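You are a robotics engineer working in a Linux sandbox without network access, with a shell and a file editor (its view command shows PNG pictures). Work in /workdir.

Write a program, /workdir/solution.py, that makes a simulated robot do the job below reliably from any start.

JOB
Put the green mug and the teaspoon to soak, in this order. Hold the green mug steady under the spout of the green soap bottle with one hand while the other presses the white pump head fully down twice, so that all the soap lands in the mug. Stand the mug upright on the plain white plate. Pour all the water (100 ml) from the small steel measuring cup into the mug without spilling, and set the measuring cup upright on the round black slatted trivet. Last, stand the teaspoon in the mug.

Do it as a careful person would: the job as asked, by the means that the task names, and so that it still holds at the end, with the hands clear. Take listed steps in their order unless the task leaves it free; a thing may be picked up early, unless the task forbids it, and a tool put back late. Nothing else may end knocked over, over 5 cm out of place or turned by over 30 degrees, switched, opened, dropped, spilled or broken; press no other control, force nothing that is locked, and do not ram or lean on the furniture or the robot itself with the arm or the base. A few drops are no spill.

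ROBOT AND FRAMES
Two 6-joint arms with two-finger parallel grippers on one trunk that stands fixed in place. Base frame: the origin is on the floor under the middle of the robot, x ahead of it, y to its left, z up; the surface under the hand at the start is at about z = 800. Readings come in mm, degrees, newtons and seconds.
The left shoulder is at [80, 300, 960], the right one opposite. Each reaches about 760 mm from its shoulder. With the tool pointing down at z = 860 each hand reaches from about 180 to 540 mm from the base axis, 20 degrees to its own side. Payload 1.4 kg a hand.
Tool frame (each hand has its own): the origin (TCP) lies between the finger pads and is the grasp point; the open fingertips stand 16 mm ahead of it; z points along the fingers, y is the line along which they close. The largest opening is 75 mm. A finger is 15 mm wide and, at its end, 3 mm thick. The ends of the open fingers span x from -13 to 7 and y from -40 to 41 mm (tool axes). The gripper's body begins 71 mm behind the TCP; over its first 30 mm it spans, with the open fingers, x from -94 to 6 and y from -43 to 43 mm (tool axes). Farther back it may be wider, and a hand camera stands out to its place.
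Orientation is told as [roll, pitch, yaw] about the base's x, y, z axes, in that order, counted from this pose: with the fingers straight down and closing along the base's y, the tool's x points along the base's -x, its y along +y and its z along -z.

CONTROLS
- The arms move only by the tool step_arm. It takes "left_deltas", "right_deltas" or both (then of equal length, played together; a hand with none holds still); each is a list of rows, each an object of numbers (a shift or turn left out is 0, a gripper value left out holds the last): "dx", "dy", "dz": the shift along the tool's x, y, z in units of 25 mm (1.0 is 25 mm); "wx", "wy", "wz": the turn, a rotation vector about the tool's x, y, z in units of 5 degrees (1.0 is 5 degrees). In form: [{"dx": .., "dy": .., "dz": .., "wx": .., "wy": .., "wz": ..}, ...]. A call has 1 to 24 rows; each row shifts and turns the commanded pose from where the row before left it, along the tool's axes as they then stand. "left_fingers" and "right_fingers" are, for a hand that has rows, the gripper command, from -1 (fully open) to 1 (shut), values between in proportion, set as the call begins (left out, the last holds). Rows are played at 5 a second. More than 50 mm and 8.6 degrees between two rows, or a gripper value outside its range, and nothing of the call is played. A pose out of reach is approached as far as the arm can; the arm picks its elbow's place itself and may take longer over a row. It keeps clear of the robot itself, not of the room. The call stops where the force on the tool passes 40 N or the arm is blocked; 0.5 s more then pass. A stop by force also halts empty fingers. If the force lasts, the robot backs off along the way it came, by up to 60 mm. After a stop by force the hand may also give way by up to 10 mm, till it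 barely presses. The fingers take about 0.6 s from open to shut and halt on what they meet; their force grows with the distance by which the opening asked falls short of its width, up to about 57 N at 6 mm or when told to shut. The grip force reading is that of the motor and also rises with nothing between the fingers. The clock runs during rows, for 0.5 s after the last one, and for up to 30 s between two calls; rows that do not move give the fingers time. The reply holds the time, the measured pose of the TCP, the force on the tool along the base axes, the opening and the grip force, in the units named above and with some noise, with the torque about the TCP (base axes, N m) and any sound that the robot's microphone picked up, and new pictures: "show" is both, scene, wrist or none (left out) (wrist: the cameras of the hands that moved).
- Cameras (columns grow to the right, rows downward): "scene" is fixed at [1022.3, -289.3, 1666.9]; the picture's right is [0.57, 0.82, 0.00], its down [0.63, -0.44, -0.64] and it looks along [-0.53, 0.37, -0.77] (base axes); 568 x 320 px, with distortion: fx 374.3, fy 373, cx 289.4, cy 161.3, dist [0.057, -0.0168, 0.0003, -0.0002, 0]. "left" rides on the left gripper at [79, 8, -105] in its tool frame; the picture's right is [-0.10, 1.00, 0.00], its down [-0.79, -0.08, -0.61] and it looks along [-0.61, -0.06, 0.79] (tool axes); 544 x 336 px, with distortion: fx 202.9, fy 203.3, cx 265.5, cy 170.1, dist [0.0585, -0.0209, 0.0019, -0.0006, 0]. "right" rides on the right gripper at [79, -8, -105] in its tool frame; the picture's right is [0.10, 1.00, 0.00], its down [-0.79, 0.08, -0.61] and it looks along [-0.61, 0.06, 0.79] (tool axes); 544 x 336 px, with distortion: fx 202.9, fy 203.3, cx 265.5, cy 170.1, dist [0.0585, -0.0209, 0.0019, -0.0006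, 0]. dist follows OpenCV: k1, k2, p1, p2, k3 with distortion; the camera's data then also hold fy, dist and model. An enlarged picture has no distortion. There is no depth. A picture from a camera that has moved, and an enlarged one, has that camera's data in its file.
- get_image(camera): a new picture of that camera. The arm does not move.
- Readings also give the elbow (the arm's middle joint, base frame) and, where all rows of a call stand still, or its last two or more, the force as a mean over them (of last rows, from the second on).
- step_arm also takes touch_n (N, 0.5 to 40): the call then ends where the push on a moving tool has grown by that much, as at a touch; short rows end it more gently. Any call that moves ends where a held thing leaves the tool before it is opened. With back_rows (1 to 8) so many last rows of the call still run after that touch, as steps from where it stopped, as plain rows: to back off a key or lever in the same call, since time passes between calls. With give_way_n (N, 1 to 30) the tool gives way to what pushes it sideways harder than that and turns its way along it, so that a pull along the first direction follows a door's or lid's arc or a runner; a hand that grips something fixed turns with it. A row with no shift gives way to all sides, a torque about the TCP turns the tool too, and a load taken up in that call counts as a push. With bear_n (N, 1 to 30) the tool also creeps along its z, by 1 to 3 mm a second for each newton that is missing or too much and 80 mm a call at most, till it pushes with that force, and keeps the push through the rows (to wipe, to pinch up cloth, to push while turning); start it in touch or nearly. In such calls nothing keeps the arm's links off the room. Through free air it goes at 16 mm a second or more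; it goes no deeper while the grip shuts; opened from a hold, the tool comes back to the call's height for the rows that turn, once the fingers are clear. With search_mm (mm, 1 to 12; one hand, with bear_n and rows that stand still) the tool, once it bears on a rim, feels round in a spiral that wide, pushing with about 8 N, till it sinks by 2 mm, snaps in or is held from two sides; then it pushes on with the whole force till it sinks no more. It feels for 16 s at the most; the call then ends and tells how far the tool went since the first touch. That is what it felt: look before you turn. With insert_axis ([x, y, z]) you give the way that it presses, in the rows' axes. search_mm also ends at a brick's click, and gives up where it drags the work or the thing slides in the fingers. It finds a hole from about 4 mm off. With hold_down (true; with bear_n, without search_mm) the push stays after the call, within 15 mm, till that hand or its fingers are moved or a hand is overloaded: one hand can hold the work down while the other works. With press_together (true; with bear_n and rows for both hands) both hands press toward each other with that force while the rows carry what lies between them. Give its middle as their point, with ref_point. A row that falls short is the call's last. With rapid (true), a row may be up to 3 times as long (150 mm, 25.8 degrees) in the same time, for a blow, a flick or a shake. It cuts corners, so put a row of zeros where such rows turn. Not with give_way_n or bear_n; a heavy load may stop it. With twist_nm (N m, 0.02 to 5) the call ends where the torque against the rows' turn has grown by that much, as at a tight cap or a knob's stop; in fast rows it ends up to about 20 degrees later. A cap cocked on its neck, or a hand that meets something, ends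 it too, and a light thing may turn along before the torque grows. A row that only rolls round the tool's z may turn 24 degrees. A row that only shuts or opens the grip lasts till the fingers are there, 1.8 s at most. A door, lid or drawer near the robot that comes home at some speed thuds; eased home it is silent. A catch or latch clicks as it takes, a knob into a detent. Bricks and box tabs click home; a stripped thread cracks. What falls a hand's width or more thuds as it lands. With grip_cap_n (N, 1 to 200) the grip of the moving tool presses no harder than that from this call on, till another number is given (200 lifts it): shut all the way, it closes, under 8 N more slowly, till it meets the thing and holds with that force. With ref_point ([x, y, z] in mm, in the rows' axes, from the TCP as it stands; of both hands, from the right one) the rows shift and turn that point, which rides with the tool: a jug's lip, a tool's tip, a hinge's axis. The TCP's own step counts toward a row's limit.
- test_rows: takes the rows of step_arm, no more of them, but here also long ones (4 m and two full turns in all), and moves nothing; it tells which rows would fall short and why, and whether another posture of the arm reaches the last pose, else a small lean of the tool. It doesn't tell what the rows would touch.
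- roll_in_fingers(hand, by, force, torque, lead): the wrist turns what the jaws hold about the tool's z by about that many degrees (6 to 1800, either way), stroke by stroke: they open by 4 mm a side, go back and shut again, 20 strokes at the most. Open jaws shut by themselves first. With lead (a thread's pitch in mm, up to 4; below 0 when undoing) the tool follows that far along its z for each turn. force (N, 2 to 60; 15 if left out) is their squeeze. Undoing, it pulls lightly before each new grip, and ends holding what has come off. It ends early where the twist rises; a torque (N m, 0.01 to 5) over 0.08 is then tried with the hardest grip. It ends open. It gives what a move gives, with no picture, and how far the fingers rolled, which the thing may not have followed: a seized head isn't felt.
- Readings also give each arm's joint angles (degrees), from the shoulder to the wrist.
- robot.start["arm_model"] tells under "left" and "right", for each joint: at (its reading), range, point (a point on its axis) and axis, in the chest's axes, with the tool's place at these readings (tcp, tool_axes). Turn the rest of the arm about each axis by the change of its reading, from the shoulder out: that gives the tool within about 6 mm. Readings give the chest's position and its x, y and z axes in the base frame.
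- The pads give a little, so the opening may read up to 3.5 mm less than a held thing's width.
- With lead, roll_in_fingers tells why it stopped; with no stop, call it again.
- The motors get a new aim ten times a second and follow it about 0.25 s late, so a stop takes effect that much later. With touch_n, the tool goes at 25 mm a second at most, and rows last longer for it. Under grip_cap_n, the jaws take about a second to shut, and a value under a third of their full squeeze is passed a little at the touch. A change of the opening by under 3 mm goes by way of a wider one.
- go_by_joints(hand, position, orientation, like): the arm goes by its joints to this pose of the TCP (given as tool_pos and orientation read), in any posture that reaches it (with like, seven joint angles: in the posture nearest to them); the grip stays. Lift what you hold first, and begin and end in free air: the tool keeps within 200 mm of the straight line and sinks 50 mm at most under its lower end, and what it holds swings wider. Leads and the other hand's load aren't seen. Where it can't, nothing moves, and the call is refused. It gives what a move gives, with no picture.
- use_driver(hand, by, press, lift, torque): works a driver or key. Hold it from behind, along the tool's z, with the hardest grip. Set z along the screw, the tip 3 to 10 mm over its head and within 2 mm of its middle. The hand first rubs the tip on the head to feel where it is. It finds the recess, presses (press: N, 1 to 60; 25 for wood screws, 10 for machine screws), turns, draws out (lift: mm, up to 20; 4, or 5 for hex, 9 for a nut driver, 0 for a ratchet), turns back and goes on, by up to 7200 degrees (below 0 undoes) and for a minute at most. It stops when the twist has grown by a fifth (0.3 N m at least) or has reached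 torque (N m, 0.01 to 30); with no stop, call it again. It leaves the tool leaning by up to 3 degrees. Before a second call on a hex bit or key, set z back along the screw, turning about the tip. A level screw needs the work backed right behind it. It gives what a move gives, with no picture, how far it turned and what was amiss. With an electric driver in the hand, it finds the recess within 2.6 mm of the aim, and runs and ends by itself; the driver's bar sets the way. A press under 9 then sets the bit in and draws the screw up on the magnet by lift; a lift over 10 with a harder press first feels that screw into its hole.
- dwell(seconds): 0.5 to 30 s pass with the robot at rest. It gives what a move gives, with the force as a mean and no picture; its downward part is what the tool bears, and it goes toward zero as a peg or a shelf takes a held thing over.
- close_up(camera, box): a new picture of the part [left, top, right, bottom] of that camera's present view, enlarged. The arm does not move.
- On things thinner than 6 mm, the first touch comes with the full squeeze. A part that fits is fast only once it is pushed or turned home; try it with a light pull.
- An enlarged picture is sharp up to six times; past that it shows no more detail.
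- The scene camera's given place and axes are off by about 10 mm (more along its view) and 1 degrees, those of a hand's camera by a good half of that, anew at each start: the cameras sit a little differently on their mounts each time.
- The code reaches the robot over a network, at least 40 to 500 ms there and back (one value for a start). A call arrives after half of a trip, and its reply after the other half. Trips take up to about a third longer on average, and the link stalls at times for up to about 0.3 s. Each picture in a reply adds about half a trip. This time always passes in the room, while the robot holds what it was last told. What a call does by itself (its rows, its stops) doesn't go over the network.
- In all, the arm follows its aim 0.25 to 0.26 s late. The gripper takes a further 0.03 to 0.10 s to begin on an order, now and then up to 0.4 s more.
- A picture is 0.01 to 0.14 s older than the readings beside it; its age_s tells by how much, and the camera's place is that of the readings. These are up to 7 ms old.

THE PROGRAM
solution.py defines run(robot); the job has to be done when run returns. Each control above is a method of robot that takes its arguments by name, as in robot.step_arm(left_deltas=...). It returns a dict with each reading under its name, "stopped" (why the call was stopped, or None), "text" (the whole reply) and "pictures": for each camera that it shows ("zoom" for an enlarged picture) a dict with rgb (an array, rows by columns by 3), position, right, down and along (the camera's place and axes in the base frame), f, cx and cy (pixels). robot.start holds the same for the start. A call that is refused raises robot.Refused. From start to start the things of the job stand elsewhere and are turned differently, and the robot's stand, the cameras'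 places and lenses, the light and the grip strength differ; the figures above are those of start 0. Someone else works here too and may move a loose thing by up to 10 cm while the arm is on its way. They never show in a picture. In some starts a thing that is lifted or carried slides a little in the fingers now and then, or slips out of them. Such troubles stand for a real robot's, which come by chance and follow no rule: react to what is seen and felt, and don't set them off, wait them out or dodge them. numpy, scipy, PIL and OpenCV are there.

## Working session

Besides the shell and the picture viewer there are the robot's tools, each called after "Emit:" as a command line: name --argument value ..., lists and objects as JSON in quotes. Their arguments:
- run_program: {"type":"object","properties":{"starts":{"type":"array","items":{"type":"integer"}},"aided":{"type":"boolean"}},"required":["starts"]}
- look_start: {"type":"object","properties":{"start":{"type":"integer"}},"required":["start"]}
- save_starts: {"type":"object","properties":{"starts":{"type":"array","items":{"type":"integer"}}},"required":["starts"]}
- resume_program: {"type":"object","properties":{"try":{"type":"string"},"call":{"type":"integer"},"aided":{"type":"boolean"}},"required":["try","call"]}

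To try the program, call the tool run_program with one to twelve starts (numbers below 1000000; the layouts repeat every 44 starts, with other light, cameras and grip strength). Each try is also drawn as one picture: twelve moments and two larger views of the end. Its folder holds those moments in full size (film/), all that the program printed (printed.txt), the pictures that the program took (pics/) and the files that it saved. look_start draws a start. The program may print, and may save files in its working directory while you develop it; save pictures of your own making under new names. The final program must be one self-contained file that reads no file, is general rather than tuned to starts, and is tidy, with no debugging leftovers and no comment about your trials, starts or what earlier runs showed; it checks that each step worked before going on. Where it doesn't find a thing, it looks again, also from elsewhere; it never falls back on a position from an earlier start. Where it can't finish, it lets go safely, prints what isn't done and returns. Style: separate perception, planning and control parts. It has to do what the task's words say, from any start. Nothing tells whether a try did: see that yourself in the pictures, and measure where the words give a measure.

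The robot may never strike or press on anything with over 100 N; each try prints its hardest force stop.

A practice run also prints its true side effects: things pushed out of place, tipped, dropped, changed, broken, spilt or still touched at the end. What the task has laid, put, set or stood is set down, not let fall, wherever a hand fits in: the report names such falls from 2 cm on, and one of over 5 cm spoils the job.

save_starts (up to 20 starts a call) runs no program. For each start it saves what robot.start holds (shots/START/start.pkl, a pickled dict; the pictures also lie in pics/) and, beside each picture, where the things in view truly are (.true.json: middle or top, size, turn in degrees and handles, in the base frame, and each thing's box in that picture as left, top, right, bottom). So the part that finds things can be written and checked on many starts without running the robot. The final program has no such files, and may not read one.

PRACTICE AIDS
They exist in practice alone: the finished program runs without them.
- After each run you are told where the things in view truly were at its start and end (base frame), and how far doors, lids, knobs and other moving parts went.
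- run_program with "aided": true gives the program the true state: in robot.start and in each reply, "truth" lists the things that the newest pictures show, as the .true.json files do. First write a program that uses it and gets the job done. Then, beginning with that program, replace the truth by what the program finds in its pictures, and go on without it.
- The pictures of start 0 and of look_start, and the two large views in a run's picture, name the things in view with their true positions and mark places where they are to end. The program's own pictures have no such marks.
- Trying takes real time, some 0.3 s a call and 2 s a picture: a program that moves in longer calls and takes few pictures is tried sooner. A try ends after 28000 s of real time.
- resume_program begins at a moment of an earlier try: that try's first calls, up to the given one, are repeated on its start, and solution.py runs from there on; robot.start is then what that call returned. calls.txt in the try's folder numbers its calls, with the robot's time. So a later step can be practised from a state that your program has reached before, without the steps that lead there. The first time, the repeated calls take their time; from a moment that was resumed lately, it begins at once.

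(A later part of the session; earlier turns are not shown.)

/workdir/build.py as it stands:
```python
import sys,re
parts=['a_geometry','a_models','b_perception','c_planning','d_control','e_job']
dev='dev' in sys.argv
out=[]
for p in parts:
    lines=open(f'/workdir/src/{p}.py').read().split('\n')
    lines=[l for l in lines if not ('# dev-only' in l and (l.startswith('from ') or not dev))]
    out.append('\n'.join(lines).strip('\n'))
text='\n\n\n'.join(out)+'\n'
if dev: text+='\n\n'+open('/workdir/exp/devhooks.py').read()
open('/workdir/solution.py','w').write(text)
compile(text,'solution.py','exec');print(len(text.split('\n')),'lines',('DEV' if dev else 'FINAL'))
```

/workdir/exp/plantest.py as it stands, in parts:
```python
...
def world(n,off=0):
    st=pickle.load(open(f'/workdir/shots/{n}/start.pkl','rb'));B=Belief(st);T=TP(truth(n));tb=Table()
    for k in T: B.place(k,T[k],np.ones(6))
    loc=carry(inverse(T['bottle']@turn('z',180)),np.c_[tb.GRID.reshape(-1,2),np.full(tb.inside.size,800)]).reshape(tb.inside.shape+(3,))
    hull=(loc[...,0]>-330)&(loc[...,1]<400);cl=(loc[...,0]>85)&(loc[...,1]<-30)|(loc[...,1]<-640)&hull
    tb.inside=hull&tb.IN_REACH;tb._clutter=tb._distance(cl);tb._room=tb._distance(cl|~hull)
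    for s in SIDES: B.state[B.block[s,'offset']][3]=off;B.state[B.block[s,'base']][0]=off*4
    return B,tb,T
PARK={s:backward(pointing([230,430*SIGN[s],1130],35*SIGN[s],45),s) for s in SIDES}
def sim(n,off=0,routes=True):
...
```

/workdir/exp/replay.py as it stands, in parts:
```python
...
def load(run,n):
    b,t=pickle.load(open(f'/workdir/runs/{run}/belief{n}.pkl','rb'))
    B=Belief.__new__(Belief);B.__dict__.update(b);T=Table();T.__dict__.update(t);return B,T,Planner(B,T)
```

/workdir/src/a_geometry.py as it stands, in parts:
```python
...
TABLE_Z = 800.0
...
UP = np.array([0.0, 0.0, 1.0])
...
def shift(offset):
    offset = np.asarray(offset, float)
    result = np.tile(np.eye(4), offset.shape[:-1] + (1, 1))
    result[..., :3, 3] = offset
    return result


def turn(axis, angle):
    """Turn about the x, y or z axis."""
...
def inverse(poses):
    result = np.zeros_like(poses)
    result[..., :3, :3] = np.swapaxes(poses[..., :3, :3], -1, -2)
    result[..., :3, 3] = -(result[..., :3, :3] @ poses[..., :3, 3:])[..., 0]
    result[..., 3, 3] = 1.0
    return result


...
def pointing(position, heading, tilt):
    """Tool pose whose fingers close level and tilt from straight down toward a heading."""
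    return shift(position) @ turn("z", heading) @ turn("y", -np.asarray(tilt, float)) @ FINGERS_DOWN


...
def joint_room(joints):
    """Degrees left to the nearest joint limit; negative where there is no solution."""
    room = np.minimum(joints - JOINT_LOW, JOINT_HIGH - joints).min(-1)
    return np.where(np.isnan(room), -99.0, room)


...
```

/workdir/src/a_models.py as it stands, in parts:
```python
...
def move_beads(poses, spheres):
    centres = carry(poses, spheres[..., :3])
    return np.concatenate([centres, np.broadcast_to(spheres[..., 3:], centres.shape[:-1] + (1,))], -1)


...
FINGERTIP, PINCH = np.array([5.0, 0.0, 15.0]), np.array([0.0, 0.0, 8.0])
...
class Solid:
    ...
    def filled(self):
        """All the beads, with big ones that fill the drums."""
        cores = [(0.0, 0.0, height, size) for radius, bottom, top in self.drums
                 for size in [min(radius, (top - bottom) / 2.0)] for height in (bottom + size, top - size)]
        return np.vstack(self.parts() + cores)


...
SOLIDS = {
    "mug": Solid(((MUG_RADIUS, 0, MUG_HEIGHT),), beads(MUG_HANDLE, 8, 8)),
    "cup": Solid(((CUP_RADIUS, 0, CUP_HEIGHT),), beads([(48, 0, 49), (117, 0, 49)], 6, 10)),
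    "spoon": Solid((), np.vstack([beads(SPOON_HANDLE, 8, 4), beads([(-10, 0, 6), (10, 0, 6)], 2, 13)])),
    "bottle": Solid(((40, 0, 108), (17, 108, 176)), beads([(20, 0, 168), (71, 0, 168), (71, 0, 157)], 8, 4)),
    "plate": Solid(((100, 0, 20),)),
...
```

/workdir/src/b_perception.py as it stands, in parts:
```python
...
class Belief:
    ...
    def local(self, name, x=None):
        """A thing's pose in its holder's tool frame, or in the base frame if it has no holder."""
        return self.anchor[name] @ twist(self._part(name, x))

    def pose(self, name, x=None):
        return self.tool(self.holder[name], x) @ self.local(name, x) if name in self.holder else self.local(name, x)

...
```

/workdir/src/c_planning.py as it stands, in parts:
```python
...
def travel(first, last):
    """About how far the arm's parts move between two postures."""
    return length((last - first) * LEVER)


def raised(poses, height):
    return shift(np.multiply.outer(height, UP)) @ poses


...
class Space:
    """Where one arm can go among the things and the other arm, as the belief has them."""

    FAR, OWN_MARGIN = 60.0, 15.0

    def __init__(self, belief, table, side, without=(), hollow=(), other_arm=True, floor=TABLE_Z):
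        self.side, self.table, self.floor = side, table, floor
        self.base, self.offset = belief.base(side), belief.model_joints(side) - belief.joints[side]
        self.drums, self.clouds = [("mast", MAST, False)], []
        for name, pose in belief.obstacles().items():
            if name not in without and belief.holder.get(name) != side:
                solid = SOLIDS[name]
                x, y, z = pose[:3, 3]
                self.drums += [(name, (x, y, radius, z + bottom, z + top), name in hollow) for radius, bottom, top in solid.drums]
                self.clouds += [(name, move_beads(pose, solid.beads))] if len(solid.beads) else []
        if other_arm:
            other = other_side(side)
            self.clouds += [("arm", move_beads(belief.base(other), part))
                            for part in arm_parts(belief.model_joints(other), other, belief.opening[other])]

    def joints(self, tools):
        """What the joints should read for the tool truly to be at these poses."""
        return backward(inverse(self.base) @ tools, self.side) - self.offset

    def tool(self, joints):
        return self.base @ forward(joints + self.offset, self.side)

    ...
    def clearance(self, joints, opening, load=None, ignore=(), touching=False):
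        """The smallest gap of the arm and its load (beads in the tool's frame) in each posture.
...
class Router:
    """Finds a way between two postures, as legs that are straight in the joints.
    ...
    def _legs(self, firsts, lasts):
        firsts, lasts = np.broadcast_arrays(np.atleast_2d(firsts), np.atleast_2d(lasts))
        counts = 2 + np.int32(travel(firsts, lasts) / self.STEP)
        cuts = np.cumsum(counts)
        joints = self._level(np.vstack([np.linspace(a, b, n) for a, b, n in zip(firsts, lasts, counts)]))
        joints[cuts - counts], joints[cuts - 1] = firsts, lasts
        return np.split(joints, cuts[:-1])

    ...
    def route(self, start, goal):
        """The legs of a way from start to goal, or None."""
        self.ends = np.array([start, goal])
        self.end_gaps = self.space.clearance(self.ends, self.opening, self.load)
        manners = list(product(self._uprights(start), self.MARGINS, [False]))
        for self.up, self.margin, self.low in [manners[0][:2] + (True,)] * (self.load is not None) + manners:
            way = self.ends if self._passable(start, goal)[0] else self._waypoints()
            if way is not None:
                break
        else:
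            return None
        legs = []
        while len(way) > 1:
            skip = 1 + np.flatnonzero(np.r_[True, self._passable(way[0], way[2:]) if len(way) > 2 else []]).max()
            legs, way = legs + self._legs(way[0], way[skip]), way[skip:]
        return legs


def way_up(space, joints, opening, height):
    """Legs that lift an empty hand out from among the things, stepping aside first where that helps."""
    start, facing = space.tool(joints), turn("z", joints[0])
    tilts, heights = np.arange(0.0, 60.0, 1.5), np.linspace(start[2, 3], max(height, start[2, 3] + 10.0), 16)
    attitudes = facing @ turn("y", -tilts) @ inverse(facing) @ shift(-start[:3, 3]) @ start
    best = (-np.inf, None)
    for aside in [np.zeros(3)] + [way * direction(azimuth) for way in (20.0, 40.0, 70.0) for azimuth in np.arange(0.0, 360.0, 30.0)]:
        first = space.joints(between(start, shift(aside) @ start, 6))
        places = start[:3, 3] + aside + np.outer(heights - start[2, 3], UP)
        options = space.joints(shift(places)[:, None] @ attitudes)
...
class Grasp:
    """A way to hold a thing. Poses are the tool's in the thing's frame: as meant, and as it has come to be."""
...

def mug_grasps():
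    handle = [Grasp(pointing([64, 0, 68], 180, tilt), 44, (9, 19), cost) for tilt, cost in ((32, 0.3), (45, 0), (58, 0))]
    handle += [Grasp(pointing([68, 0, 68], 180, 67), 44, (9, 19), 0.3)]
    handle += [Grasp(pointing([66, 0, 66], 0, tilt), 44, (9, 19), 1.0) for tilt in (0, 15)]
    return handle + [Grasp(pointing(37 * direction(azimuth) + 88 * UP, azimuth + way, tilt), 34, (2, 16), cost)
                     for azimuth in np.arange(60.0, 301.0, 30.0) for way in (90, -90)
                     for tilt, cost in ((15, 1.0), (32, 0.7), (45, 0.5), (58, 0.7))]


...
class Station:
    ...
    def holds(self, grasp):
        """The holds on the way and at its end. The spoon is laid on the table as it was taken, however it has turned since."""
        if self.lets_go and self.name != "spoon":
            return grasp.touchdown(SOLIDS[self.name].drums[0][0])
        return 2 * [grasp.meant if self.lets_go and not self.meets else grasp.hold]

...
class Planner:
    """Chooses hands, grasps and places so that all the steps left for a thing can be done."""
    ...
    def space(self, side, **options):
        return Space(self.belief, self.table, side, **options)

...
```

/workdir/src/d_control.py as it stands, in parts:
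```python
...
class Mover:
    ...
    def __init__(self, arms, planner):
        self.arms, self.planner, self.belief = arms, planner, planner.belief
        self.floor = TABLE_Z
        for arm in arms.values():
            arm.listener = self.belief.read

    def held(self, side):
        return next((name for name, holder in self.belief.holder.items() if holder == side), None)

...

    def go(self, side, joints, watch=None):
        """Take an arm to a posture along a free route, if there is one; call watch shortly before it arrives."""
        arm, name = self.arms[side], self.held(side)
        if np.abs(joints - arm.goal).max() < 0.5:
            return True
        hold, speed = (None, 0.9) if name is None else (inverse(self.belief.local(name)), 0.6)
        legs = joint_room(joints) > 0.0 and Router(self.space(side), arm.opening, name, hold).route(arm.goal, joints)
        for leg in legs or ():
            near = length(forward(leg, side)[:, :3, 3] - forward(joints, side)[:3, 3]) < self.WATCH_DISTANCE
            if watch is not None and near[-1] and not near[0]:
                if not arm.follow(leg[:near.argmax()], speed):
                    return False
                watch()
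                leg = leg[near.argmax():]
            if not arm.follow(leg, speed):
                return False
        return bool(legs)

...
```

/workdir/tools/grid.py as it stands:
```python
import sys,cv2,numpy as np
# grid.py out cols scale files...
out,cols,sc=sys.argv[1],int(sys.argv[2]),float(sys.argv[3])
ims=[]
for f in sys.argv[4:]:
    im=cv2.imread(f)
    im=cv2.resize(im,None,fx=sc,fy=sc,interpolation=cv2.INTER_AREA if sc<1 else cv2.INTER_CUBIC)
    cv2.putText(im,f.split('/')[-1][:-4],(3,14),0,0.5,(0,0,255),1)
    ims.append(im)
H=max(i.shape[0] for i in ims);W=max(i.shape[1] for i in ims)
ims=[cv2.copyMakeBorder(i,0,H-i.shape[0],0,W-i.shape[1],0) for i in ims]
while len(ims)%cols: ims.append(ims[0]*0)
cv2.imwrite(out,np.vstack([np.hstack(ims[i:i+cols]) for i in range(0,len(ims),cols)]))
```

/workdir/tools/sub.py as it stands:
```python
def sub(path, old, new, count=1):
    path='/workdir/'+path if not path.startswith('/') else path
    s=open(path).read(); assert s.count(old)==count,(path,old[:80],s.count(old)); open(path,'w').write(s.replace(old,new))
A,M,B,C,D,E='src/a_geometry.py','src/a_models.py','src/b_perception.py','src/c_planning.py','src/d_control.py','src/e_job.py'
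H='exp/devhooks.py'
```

```bash
cd /workdir; PYTHONPATH=tools:$PYTHONPATH python3 - <<'E'
from sub import *
sub(C,'''            legs, way = legs + self._legs(way[0], way[skip]), way[skip:]
        return legs
''','''            legs, way = legs + self._legs(way[0], way[skip]), way[skip:]
        return legs

    def route_back(self, start, goal, trail):
        """The legs of a way that leaves a tight spot along the trail by which the arm came, or None."""
        distances = travel(trail, start)
        back = np.vstack([start, trail[distances.argmin()::-1][:14]])
        gaps = self.space.clearance(back, self.opening, self.load)
        if distances.min() > 120.0 or travel(start, back[-1]) < 60.0 or gaps.min() < min(gaps[0] - 3.0, 3.0):
            return None
        legs = self.route(back[-1], goal)
        return legs and [back] + legs
''')
sub(D,'''        self.floor = TABLE_Z
        for arm in arms.values():''','''        self.floor, self.trails = TABLE_Z, {}
        for arm in arms.values():''')
sub(D,'''    def go(self, side, joints, watch=None):
        """Take an arm to a posture along a free route, if there is one; call watch shortly before it arrives."""
        arm, name = self.arms[side], self.held(side)
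        if np.abs(joints - arm.goal).max() < 0.5:
            return True
        hold, speed = (None, 0.9) if name is None else (inverse(self.belief.local(name)), 0.6)
        legs = joint_room(joints) > 0.0 and Router(self.space(side), arm.opening, name, hold).route(arm.goal, joints)
''','''    def _route(self, side, joints):
        arm, name = self.arms[side], self.held(side)
        router = Router(self.space(side), arm.opening, name, None if name is None else inverse(self.belief.local(name)))
        legs = router.route(arm.goal, joints)
        if legs is None and side in self.trails:
            legs = router.route_back(arm.goal, joints, self.trails[side])
        if legs:
            self.trails[side] = np.vstack(legs)
        return legs

    def go(self, side, joints, watch=None):
        """Take an arm to a posture along a free route, if there is one; call watch shortly before it arrives."""
        arm, speed = self.arms[side], 0.9 if self.held(side) is None else 0.6
        if np.abs(joints - arm.goal).max() < 0.5:
            return True
        legs = joint_room(joints) > 0.0 and self._route(side, joints)
''')
E
cat > exp/trailtest.py <<'E'
import plantest
from plantest import *
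import sys
_r=Router.route
LAST=[]
def r(s,a,b):
    legs=_r(s,a,b)
    if legs and s.load is not None: LAST.append((s,np.vstack(legs)))
    return legs
for n in map(int,sys.argv[1:]):
    Router.route=r;LAST.clear();sim(n);Router.route=_r
    for s,trail in LAST:
        if s.vessel_axis is None: continue
        name='mug' if len(s.load)==len(SOLIDS['mug'].filled()) else 'cup'
        out=[]
        for sag in(0,15,-15,28,-28):
            R=Router(s.space,s.opening);T=shift(PINCH)@turn('y',sag)@shift(-PINCH)
            R.load=move_beads(T,s.load);R.vessel_axis=T[:3,:3]@s.vessel_axis
            # goal: trail start with vessel righted
            g=s.space.joints(raised(s.space.tool(trail[0])@inverse(T),10))
            if not joint_room(g)>0: out.append('-');continue
            a=R.route(trail[-1],g)
            out.append('ok' if a else 'TRAIL' if R.route_back(trail[-1],g,trail) else 'NONE(%.0f,%.0f)'%tuple(s.space.clearance(np.array([trail[-1],g]),s.opening,R.load)))
        print('   ',name,*out,flush=True)
E
cd exp; export PYTHONPATH=../src:$PYTHONPATH; (OMP_NUM_THREADS=1 timeout 550 python3 trailtest.py 1 2 4 > /tmp/h1.txt 2>&1 &  OMP_NUM_THREADS=1 timeout 550 python3 trailtest.py 5 27 35 > /tmp/h2.txt 2>&1; wait); cat /tmp/h1.txt /tmp/h2.txt
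```

```text
1 1 2 | mug R0(3.3)/2 do(3.2)/2 do(0.1)/2 | cup R2(5.3)/1 do(1.5)/2 do(3.2)/3 | spoon L6<0,0>(5.4)/1 lay(5.4)/1 R8<0,0>(2.3)/2 do(2.4)/4 14s
    mug ok ok ok ok ok
    mug ok ok ok ok ok
    cup ok - ok - ok
    cup ok ok ok ok ok
2 1 1 | mug R44(6.7)/1 lay(6.4)/1 R2(3.2)/1 do(3.3)/2 do(0.1)/2 | cup L3(7.8)/1 lay(7.8)/1 R4(4.8)/1 do(1.3)/2 lay(3.9)/2 L5(0.6)/1 do(0.5)/2 | spoon L2<0,0>(4.9)/1 lay(5.1)/1 R8<0,0>(1.9)/1 do(1.6)/2 15s
    mug ok ok - ok -
    mug ok ok ok ok ok
    mug ok ok - ok -
    cup ok ok ok ok ok
    cup ok ok ok ok -
    cup ok ok - ok -
    cup ok ok ok ok TRAIL
4 1 1 | mug R2(4.1)/1 do(4.3)/1 do(0.1)/2 | cup R4(4.3)/1 do(1.2)/2 lay(3.5)/2 L4(0.3)/1 do(0.5)/1 | spoon L6<0,0>(4.7)/1 lay(4.8)/1 R8<0,0>(1.7)/1 do(1.7)/2 5s
    mug ok ok ok ok ok
    mug ok ok ok ok -
    cup ok ok ok ok ok
    cup ok ok - ok -
    cup ok ok ok ok TRAIL
5 1 2 | mug R67(9.6)/1 lay(9.1)/1 L2(5.9)/2 do(2.8)/2 lay(3.4)/2 R1(0.0)/2 do(0.2)/2 | cup R4(0.3)/1 do(0.2)/2 do(0.5)/3 | spoon R18<11,9>(5.6)/2 lay(4.6)/1 R8<0,0>(1.5)/1 do(1.7)/3 27s
    mug ok ok ok ok ok
    mug ok ok ok ok ok
    mug ok ok - ok -
    mug ok ok ok ok ok
    cup ok ok ok ok ok
    cup ok ok ok - ok
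27 1 1 | mug R2(4.1)/1 do(4.3)/1 do(0.1)/2 | cup R5(6.1)/1 do(1.0)/2 lay(5.4)/2 L5(2.1)/1 do(2.1)/2 | spoon L2<0,0>(5.0)/1 lay(5.1)/1 R8<0,0>(2.0)/1 do(1.9)/3 10s
    mug ok ok ok ok ok
    mug ok ok ok ok -
    cup ok ok ok ok ok
    cup ok ok - ok -
    cup ok ok ok ok NONE(28,60)
35 1 1 | mug R2(20.6)/1 lay(20.8)/1 L3(17.6)/2 do(11.5)/4 lay(4.7)/3 R2(0.0)/2 do(0.4)/1 | cup R5(5.7)/1 do(1.4)/2 lay(4.6)/2 L5(1.3)/1 do(1.2)/1 | spoon L6<0,0>(5.2)/1 lay(5.3)/2 R8<0,0>(2.2)/1 do(2.1)/2 21s
    mug ok ok ok ok ok
    mug ok ok ok NONE(-10,8) -
    mug ok ok - ok -
    mug ok ok ok TRAIL ok
    cup ok ok ok NONE(-22,17) ok
    cup ok ok - ok -
    cup ok ok ok ok TRAIL
```

```bash
cd /workdir; PYTHONPATH=tools:$PYTHONPATH python3 - <<'E'
from sub import *
sub(C,'''def mug_grasps():
    handle = [Grasp(pointing([64, 0, 68], 180, tilt), 44, (9, 19), cost) for tilt, cost in ((32, 0.3), (45, 0), (58, 0))]
    handle += [Grasp(pointing([68, 0, 68], 180, 67), 44, (9, 19), 0.3)]
    handle += [Grasp(pointing([66, 0, 66], 0, tilt), 44, (9, 19), 1.0) for tilt in (0, 15)]
''','''def mug_grasps():
    """The jaws take the handle or, better, pinch the wall, where the mug's weight cannot turn it between them."""
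    handle = [Grasp(pointing([64, 0, 68], 180, tilt), 44, (9, 19), cost) for tilt, cost in ((32, 1.3), (45, 1.0), (58, 1.0))]
    handle += [Grasp(pointing([68, 0, 68], 180, 67), 44, (9, 19), 1.3)]
    handle += [Grasp(pointing([66, 0, 66], 0, tilt), 44, (9, 19), 2.0) for tilt in (0, 15)]
''')
E
cd exp; export PYTHONPATH=../src:$PYTHONPATH; (OMP_NUM_THREADS=1 timeout 570 python3 plantest.py 0 $(seq 0 21) > /tmp/h1.txt 2>&1 &  OMP_NUM_THREADS=1 timeout 570 python3 plantest.py 0 $(seq 22 43) > /tmp/h2.txt 2>&1; wait); cat /tmp/h1.txt /tmp/h2.txt | sed 's/| cup.*\(!!\).*/ \1 LATER/; s/| cup.* \([0-9]*s\)$/\1/'
```

```text
0 1 2 | mug R41(4.0)/1 do(3.3)/2 do(0.1)/2 10s
1 1 2 | mug R16(4.0)/1 do(3.6)/1 do(0.1)/2 11s
2 1 1 | mug R44(7.7)/1 lay(7.4)/1 R2(4.2)/1 do(3.3)/2 do(0.1)/2 11s
3 1 1 | mug L1(3.3)/2 do(2.4)/1 do(0.2)/2 8s
4 1 1 | mug R2(5.1)/1 do(4.3)/1 do(0.1)/2 5s
5 1 2 | mug R67(10.8)/1 lay(10.3)/1 L2(7.1)/2 do(2.8)/2 lay(3.7)/3 R20(0.5)/1 do(0.2)/2 19s
6 1 1 | mug L1(3.5)/2 do(2.5)/2 do(0.1)/2 17s
7 1 2 | mug R61(4.0)/1 do(3.3)/2 do(0.2)/4 14s
8 1 1 | mug R77(4.0)/1 do(3.6)/2 do(0.2)/2 14s
9 1 1 | mug R61(4.0)/1 do(3.6)/3 do(0.2)/2 12s
10 1 1 | mug L65(3.7)/2 do(3.2)/2 do(0.2)/2 13s
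11 1 2 | mug R53(4.0)/1 do(3.4)/2 do(0.1)/2 14s
12 1 1 | mug R29(3.5)/1 do(3.1)/2 do(0.2)/3 13s
13 1 1 | mug R1(3.4)/1 do(2.5)/2 do(0.1)/3 13s
14 1 1 | mug R69(3.3)/1 do(2.7)/2 do(0.2)/3 12s
15 1 1 | mug L65(3.7)/1 do(3.1)/2 do(0.2)/2 12s
16 1 2 | mug R57(3.9)/1 do(3.4)/2 do(0.1)/3 13s
17 1 2 | mug R29(4.0)/1 do(3.5)/2 do(0.2)/3 13s
18 1 1 | mug R9(4.0)/1 do(3.5)/2 do(0.1)/3 15s
19 1 2 | mug L1(3.2)/1 do(2.3)/1 do(0.1)/2 15s
20 1 2 | mug R33(3.9)/1 do(3.4)/3 do(0.1)/3 16s
21 1 1 | mug R21(3.6)/1 do(3.0)/1 do(0.2)/2 14s
22 1 1 | mug L1(3.4)/1 do(2.4)/2 do(0.2)/2 12s
23 1 2 | mug R1(3.7)/2 do(2.8)/1 do(0.2)/2 15s
24 1 1 | mug R2(3.2)/2 do(2.3)/2 do(0.2)/4 9s
25 1 1 | mug L1(3.3)/2 do(2.5)/2 do(0.1)/2 11s
26 1 1 | mug L1(3.3)/2 do(2.4)/2 do(0.2)/2 9s
27 1 1 | mug R2(5.1)/1 do(4.3)/1 do(0.1)/2 7s
28 1 1 | mug R2(4.2)/1 do(3.3)/1 do(0.1)/2 6s
29 1 1 | mug R72(4.0)/1 do(3.6)/2 do(0.2)/2 12s
30 1 2 | mug R9(3.9)/1 do(3.4)/2 do(0.1)/2 12s
31 1 2 | mug R1(3.7)/2 do(2.8)/1 do(0.2)/2 13s
32 1 2 | mug R2(3.4)/2 do(2.6)/4 do(0.2)/4 11s
33 1 1 | mug R13(3.5)/1 do(2.9)/1 do(0.2)/2 10s
34 1 1 | mug R21(3.5)/1 do(3.0)/2 do(0.1)/3 10s
35 1 1 | mug R8(23.1)/1 lay(22.7)/1 L3(19.6)/2 do(11.5)/4 lay(5.7)/3 R2(1.0)/2 do(0.4)/1 15s
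36 1 1 | mug L73(3.6)/1 do(3.1)/2 do(0.1)/2 11s
37 1 1 | mug R29(3.5)/1 do(2.9)/2 do(0.2)/3 14s
38 1 1 | mug R2(3.2)/2 do(2.4)/2 do(0.1)/2 11s
39 1 1 | mug R69(3.3)/1 do(2.9)/3 do(0.2)/2 11s
40 1 1 | mug R29(4.1)/1 do(3.7)/2 do(0.2)/2 14s
41 1 2 | mug R57(3.9)/1 do(3.4)/2 do(0.1)/3 19s
42 1 1 | mug R48(10.4)/1 lay(10.0)/2 R2(6.9)/2 do(6.1)/2 do(0.1)/2 18s
43 1 2 | mug L9(3.5)/1 do(2.9)/1 do(0.2)/2 22s
```

```bash
cd /workdir; cat > exp/rolltest.py <<'E'
import plantest
from plantest import *
import sys
_ns=Planner.next_station
def ns(self,name,sts,s,g):
    st,c=_ns(self,name,sts,s,g)
    if st is sts[0] and np.isfinite(c.min()):
        c2=c+np.nan_to_num(travel(self.space(s).joints(st.paths[:,0]@st.holds(g)[0]),self.belief.joints[s]))/2500
        i=c2.argmin();sp=self.space(s,without=[k for k in self.belief.anchor if k not in('roll','jug')],other_arm=False)
        tools=st.paths[i]@g.hold
        def gap(t):
            parts=sp.arm(sp.joints(t),g.opening)
            return sp.gaps(np.concatenate(parts,1)).min()
        txt='%s %.0f'%(name,gap(tools))
        if name=='spoon':
            aw=tools[-1]@shift(np.outer([-35.,-22,-10,0],UP));txt+=' back '+' '.join('%.0f'%gap(np.stack([a,raised(a,30),raised(a,60)])) for a in aw)
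        OUT.append(txt)
    return st,c
Planner.next_station=ns
import io,contextlib
for n in map(int,sys.argv[1:]):
    OUT=[]
    with contextlib.redirect_stdout(io.StringIO()): sim(n,routes=False)
    print(n,*OUT,sep=' | ',flush=True)
E
cd exp; export PYTHONPATH=../src:$PYTHONPATH; (OMP_NUM_THREADS=1 timeout 570 python3 rolltest.py $(seq 0 21) > /tmp/h1.txt 2>&1 &  OMP_NUM_THREADS=1 timeout 570 python3 rolltest.py $(seq 22 43) > /tmp/h2.txt 2>&1; wait); cat /tmp/h1.txt /tmp/h2.txt
```

```text
0 | mug 60 | mug 60 | cup 60 | cup 60 | spoon 60 back 60 60 60 60
1 | mug 60 | mug 60 | cup 60 | cup 60 | spoon 60 back 60 60 60 60
2 | mug 60 | mug 60 | cup 60 | cup 60 | spoon 60 back 60 60 60 60
3 | mug 60 | mug 60 | cup 60 | cup 60 | spoon 60 back 60 60 60 60
4 | mug 60 | mug 60 | cup 60 | cup 59 | spoon 60 back 60 60 60 60
5 | mug 60 | mug 60 | cup 60 | cup 60 | spoon 60 back 54 60 60 60
6 | mug 60 | mug 60 | cup 60 | cup 60 | spoon 60 back 60 60 60 60
7 | mug 60 | mug 60 | cup 60 | cup 60 | spoon 60 back 60 60 60 60
8 | mug 60 | mug 60 | cup 60 | cup 60 | spoon 60 back 60 60 60 60
9 | mug 60 | mug 60 | cup 60 | cup 60 | spoon 60 back 60 60 60 60
10 | mug 60 | mug 60 | cup 60 | cup 60 | spoon 60 back 60 60 60 60
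11 | mug 60 | mug 60 | cup 60 | cup 60 | spoon 60 back 60 60 60 60
12 | mug 60 | mug 60 | cup 28 | cup 60 | spoon 60 back 60 60 60 60
13 | mug 60 | mug 60 | cup 60 | cup 60 | spoon 59 back 56 56 58 59
14 | mug 60 | mug 60 | cup 60 | cup 60 | spoon 60 back 60 60 60 60
15 | mug 60 | mug 60 | cup 60 | cup 60 | spoon 60 back 60 60 60 60
16 | mug 60 | mug 60 | cup 60 | cup 60 | spoon 60 back 60 60 60 60
17 | mug 60 | mug 60 | cup 60 | cup 60 | spoon 60 back 60 60 60 60
18 | mug 60 | mug 60 | cup 60 | cup 60 | spoon 60 back 60 60 60 60
19 | mug 60 | mug 60 | cup 60 | cup 60 | spoon 60 back 60 60 60 60
20 | mug 60 | mug 60 | cup 60 | cup 60 | spoon 60 back 60 60 60 60
21 | mug 60 | mug 60 | cup 60 | cup 60 | spoon 60 back 60 60 60 60
22 | mug 60 | mug 60 | cup 60 | cup 60 | spoon 60 back 60 60 60 60
23 | mug 60 | mug 39 | cup 60 | cup 60 | spoon 60 back 60 60 60 60
24 | mug 44 | mug 56 | cup 60 | cup 60 | spoon 60 back 60 60 60 60
25 | mug 60 | mug 60 | cup 60 | cup 60 | spoon 60 back 60 60 60 60
26 | mug 60 | mug 60 | cup 60 | cup 60 | spoon 60 back 60 60 60 60
27 | mug 60 | mug 60 | cup 60 | cup 23 | spoon 60 back 60 60 60 60
28 | mug 60 | mug 60 | cup 60 | cup 45 | spoon 60 back 60 60 60 60
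29 | mug 60 | mug 60 | cup 60 | cup 60 | spoon 49 back 40 41 44 49
30 | mug 60 | mug 60 | cup 60 | cup 60 | spoon 60 back 60 60 60 60
31 | mug 60 | mug 34 | cup 60 | cup 60 | spoon 60 back 60 60 60 60
32 | mug 60 | mug 60 | cup 60 | cup 60 | spoon 60 back 60 60 60 60
33 | mug 60 | mug 60 | cup 35 | cup 60 | spoon 31 back 37 34 32 31
34 | mug 60 | mug 59 | cup 41 | cup 60 | spoon 60 back 60 60 60 60
35 | mug 60 | mug 60 | cup 60 | cup 50 | spoon 60 back 60 60 60 60
36 | mug 60 | mug 60 | cup 60 | cup 60 | spoon 60 back 60 60 60 60
37 | mug 60 | mug 60 | cup 56 | cup 60 | spoon 36 back 37 37 36 36
38 | mug 60 | mug 36 | cup 60 | cup 60 | spoon 60 back 60 60 60 60
39 | mug 60 | mug 60 | cup 59 | cup 60 | spoon 60 back 60 60 60 60
40 | mug 60 | mug 60 | cup 60 | cup 60 | spoon 60 back 60 60 60 60
41 | mug 60 | mug 60 | cup 60 | cup 57 | spoon 60 back 60 60 60 60
42 | mug 60 | mug 60 | cup 60 | cup 60 | spoon 60 back 60 60 60 60
43 | mug 60 | mug 60 | cup 60 | cup 60 | spoon 60 back 60 60 60 60
```

View /workdir/runs/051_start215/film.png

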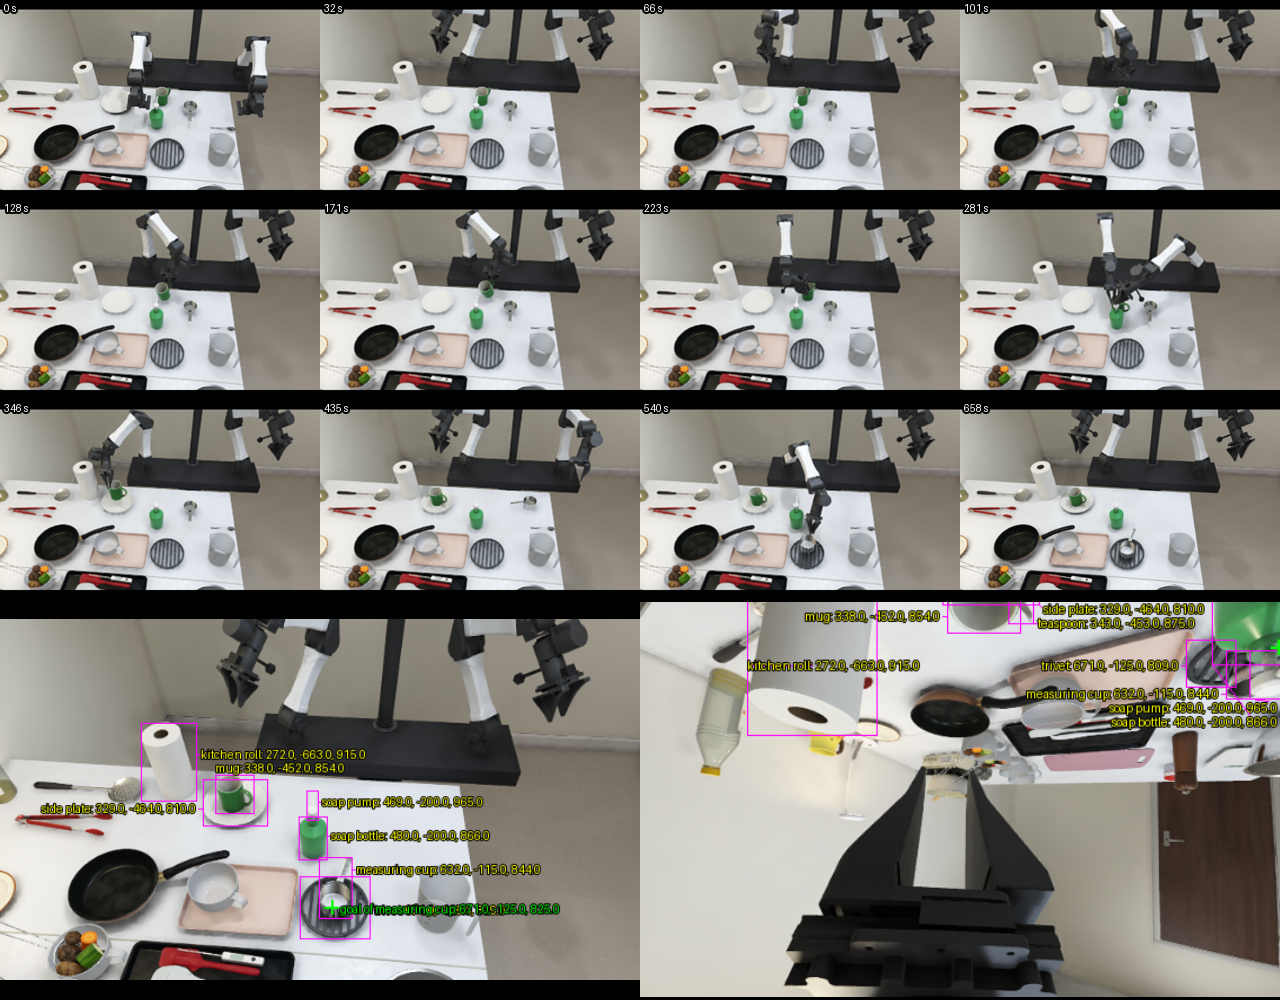

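```bash
cd /workdir; ls runs/051_start215/pics | tail -32 | tr '\n' ' '; sed -n '596,640p' runs/051_start215/calls.txt | tr '\n' ';'; echo; cd runs/051_start215/pics; for f in $(ls *right.json | tail -5); do echo $f; python3 -c "
import json,sys
d=json.load(open('$f'));print({k:d[k] for k in d if k in('position','along','right','down')})"; done; cd /workdir; python3 tools/grid.py view/r215.png 3 0.8 $(ls runs/051_start215/pics/*.png | tail -9)
```

```text
595_right.json 595_right.png 596_zoom.json 596_zoom.png 600_right.json 600_right.png 601_zoom.json 601_zoom.png 609_right.json 609_right.png 610_zoom.json 610_zoom.png 633_zoom.json 633_zoom.png 634_zoom.json 634_zoom.png 635_zoom.json 635_zoom.png 636_zoom.json 636_zoom.png 637_zoom.json 637_zoom.png 638_zoom.json 638_zoom.png 639_zoom.json 639_zoom.png 640_zoom.json 640_zoom.png 641_zoom.json 641_zoom.png 642_zoom.json 642_zoom.png 596 657.3 s close_up;597 657.5 s close_up;598 657.7 s close_up;599 658.0 s close_up;
580_right.json
{'position': [459.8, 8.8, 889.4], 'right': [-0.989, 0.1385, -0.0507], 'down': [-0.0288, 0.1558, 0.9874], 'along': [0.1447, 0.978, -0.1501]}
584_right.json
{'position': [459.9, 8.8, 889.6], 'right': [-0.989, 0.1386, -0.0511], 'down': [-0.0292, 0.1555, 0.9874], 'along': [0.1448, 0.9781, -0.1498]}
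595_right.json
{'position': [366.3, -380.6, 1187.6], 'right': [0.8312, -0.4579, 0.3154], 'down': [-0.4691, -0.882, -0.0444], 'along': [0.2984, -0.111, -0.9479]}
600_right.json
{'position': [336.6, -448.3, 1174.1], 'right': [0.5429, -0.8384, 0.0476], 'down': [-0.8398, -0.5414, 0.0418], 'along': [-0.0093, -0.0628, -0.998]}
609_right.json
{'position': [333.6, -453.4, 1166.2], 'right': [0.584, -0.809, 0.0669], 'down': [-0.8102, -0.586, -0.0137], 'along': [0.0502, -0.0461, -0.9976]}
```

View /workdir/view/r215.png

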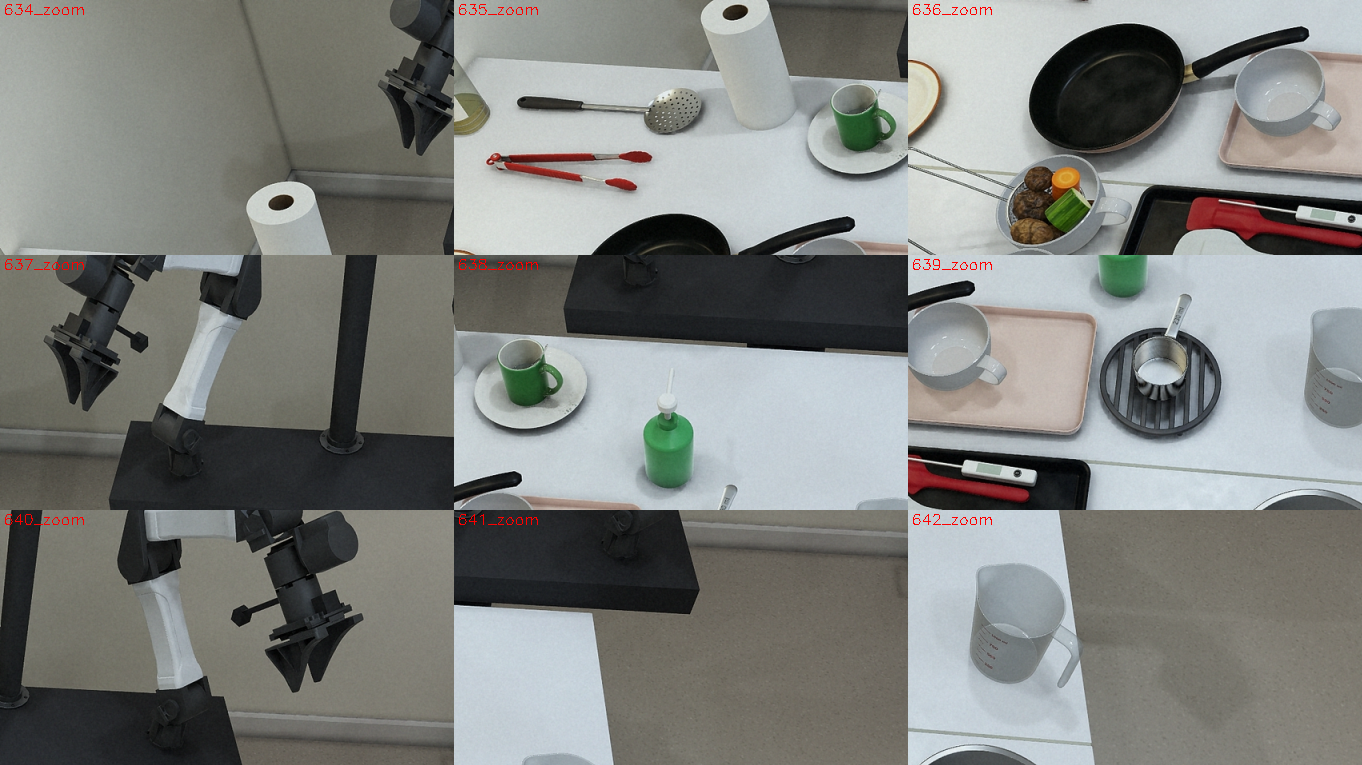

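```bash
cd /workdir/exp; export PYTHONPATH=../src:$PYTHONPATH; python3 - <<'E'
from plantest import *
import json
B,tb,T=world(39)
d=json.load(open('/workdir/runs/051_start215/pics/609_right.json'))
cam=np.eye(4);cam[:3,:3]=np.array([d['right'],d['down'],d['along']]).T;cam[:3,3]=d['position']
tool=cam@inverse(B.mount['right'])
print(np.round(tool,2)); print('roll',B.pose('roll')[:3,3])
sp=Planner(B,tb).space('right',without=[k for k in B.anchor if k!='roll'],other_arm=False)
def g(t):
    q=sp.joints(t[None]);parts=sp.arm(q,26)
    return np.round(q[0]),[int(sp.gaps(p).min()) for p in parts]
for h in(0,-50,-100): print(h,g(raised(tool,h)))
low=raised(tool,-100)
for b in(-35,-22,-10):
    for h in(0,30,60): print(b,h,g(raised(low@shift([0,0,b]),h)))
q0=sp.joints(raised(low@shift([0,0,-35]),60))
r=Router(sp,26).route(q0,PARK['right']);q=np.vstack(r);print(len(r),np.int32(sp.clearance(q,26)))
E
```

```text
[[   0.7    0.5    0.5  342.6]
 [   0.4   -0.8    0.3 -458.7]
 [   0.6    0.    -0.8 1034.4]
 [   0.     0.     0.     1. ]]
roll [ 270. -650.  800.]
0 (array([-55.,   1., 106.,  70.,  39., -95.]), [46, 60, 38, 60, 60, 60, 60, 60, 60])
-50 (array([-55.,   3., 115.,  58.,  39., -95.]), [46, 60, 36, 49, 60, 59, 60, 60, 60])
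-100 (array([-55.,   7., 123.,  46.,  39., -95.]), [46, 60, 36, 38, 60, 32, 60, 60, 60])
-35 0 (array([-59.,   5., 118.,  56.,  39., -90.]), [37, 60, 28, 38, 60, 44, 60, 60, 60])
-35 30 (array([-59.,   3., 113.,  63.,  39., -90.]), [37, 60, 28, 43, 60, 60, 60, 60, 60])
-35 60 (array([-59.,   2., 107.,  70.,  39., -90.]), [37, 60, 28, 55, 60, 60, 60, 60, 60])
-22 0 (array([-57.,   6., 120.,  53.,  39., -92.]), [40, 60, 30, 39, 60, 38, 60, 60, 60])
-22 30 (array([-57.,   4., 115.,  60.,  39., -92.]), [40, 60, 30, 44, 60, 56, 60, 60, 60])
-22 60 (array([-57.,   2., 110.,  67.,  39., -92.]), [40, 60, 30, 53, 60, 60, 60, 60, 60])
-10 0 (array([-56.,   6., 122.,  49.,  39., -94.]), [43, 60, 33, 38, 60, 34, 60, 60, 60])
-10 30 (array([-56.,   4., 117.,  56.,  39., -94.]), [43, 60, 33, 44, 60, 50, 60, 60, 60])
-10 60 (array([-56.,   2., 112.,  63.,  39., -94.]), [43, 60, 33, 51, 60, 60, 60, 60, 60])
1 [28 29 33 38 43 51 60 60 60 60 60 60 60 60 60 60 60 60 60 60 60 60 60 60 60 60]
```

```bash
cd /workdir; python3 tools/grid.py view/r215b.png 2 1.2 runs/051_start215/pics/{601_zoom,610_zoom,600_right,609_right}.png; ls runs/051_start215/film; sed -n '565,596p' runs/051_start215/calls.txt | tr '\n' ';'
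```

```text
00_0s.png
01_32s.png
02_66s.png
03_101s.png
04_128s.png
05_171s.png
06_223s.png
07_281s.png
08_346s.png
09_435s.png
10_540s.png
11_658s.png
565 626.7 s step_arm;566 627.8 s dwell;567 628.0 s get_image;568 628.7 s close_up;569 629.1 s test_rows;570 630.7 s step_arm;571 630.9 s test_rows;572 631.9 s step_arm;573 632.0 s test_rows;574 634.5 s step_arm;575 634.6 s test_rows;576 635.7 s step_arm;577 635.8 s test_rows;578 637.2 s step_arm;579 637.4 s test_rows;580 640.4 s step_arm;581 642.5 s step_arm;582 642.6 s test_rows;583 645.7 s step_arm;584 645.8 s test_rows;585 648.0 s step_arm;586 648.2 s test_rows;587 651.7 s step_arm;588 651.8 s test_rows;589 655.4 s step_arm;590 655.5 s close_up;591 656.3 s close_up;592 656.5 s close_up;593 656.7 s close_up;594 656.9 s close_up;595 657.1 s close_up;596 657.3 s close_up;
```

View /workdir/view/r215b.png

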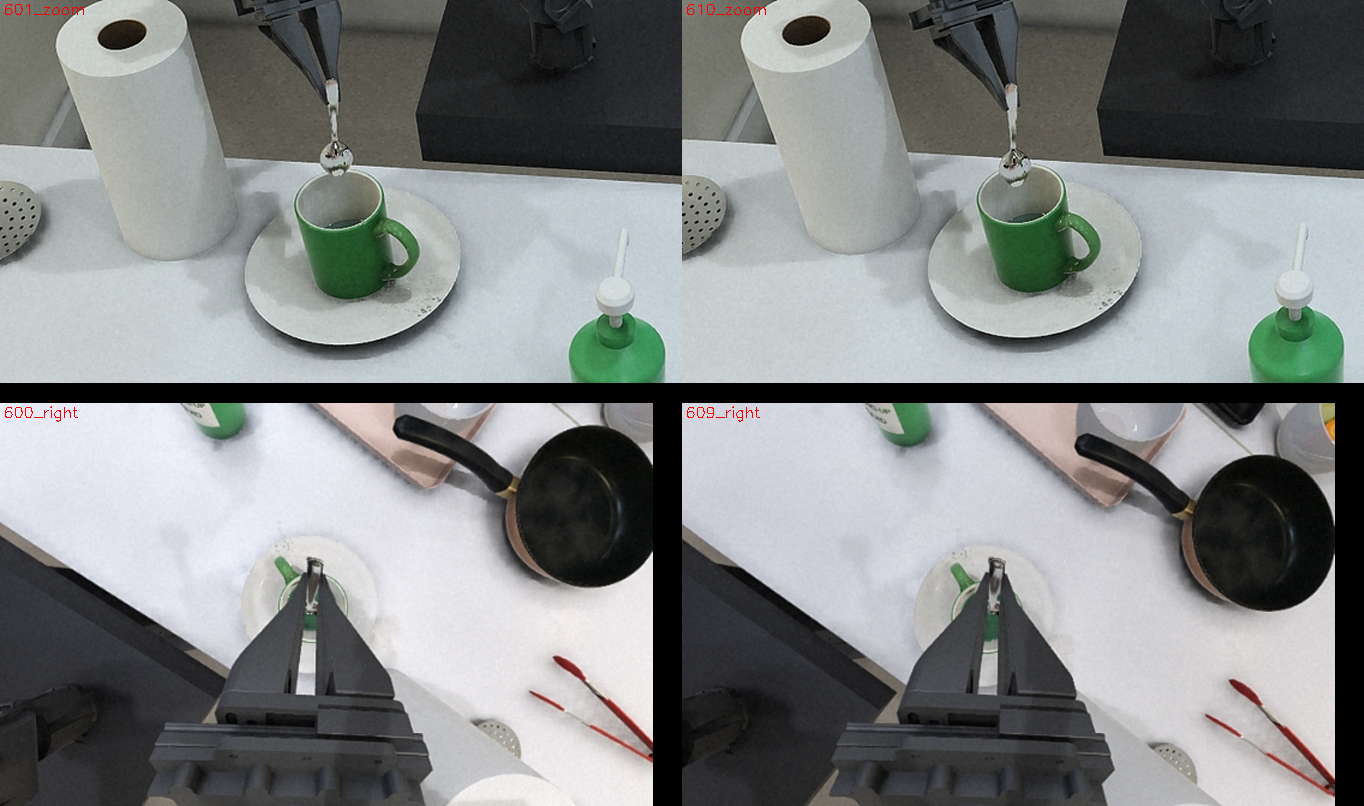

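```bash
cd /workdir; PYTHONPATH=tools:$PYTHONPATH python3 - <<'E'
from sub import *
sub(C,'''                x, y, z = pose[:3, 3]
                self.drums += [(name, (x, y, radius, z + bottom, z + top), name in hollow) for radius, bottom, top in solid.drums]
''','''                (x, y, z), berth = pose[:3, 3], self.BERTH.get(name, 0.0)
                self.drums += [(name, (x, y, radius + berth, z + bottom, z + top + berth), name in hollow) for radius, bottom, top in solid.drums]
''')
sub(C,'''    FAR, OWN_MARGIN = 60.0, 15.0
''','''    FAR, OWN_MARGIN, BERTH = 60.0, 15.0, {"roll": 14.0, "jug": 8.0}
''')
E
cd exp; export PYTHONPATH=../src:$PYTHONPATH; (OMP_NUM_THREADS=1 timeout 570 python3 plantest.py 0 $(seq 0 21) > /tmp/h1.txt 2>&1 &  OMP_NUM_THREADS=1 timeout 570 python3 plantest.py 0 $(seq 22 43) > /tmp/h2.txt 2>&1; wait); cat /tmp/h1.txt /tmp/h2.txt | grep -c "|"; cat /tmp/h1.txt /tmp/h2.txt | grep '!!\|X\|Error'; grep -h "^\(27\|35\|42\|4\|12\) " /tmp/h[12].txt; cd ..; python3 build.py dev
```

```text
44
4 1 1 | mug R2(5.1)/1 do(4.3)/1 do(0.1)/2 | cup R4(4.3)/1 do(1.2)/2 lay(3.5)/2 L4(0.3)/1 do(0.5)/1 | spoon L6<0,0>(4.7)/1 lay(4.8)/1 R8<0,0>(1.7)/1 do(1.7)/2 5s
12 1 1 | mug R29(3.5)/1 do(3.1)/2 do(0.2)/3 | cup L10(3.7)/1 lay(3.4)/1 R4(0.3)/2 do(0.5)/3 do(0.4)/4 | spoon R15<2,19>(4.3)/2 do(1.8)/3 16s
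27 1 1 | mug R2(5.1)/1 do(4.3)/1 do(0.1)/2 | cup R5(6.3)/1 do(1.0)/2 lay(5.5)/2 L5(2.2)/1 do(2.1)/2 | spoon L2<0,0>(5.0)/1 lay(5.1)/2 R8<0,0>(2.0)/1 do(1.9)/3 10s
35 1 1 | mug R8(23.1)/1 lay(22.7)/1 L3(19.6)/2 do(11.5)/4 lay(5.7)/3 R2(1.0)/2 do(0.4)/1 | cup R5(5.7)/1 do(1.4)/2 lay(4.6)/2 L5(1.3)/1 do(1.2)/1 | spoon L6<0,0>(5.2)/1 lay(5.3)/1 R8<0,0>(2.2)/1 do(2.1)/2 23s
42 1 1 | mug R48(10.4)/1 lay(10.0)/2 R2(6.9)/2 do(6.1)/2 do(0.1)/2 | cup R5(4.5)/1 do(1.0)/3 lay(3.5)/2 L4(0.3)/1 do(0.4)/1 | spoon L2<0,0>(5.2)/1 lay(5.4)/1 R8<0,0>(2.2)/1 do(2.1)/3 18s
2555 lines DEV
```

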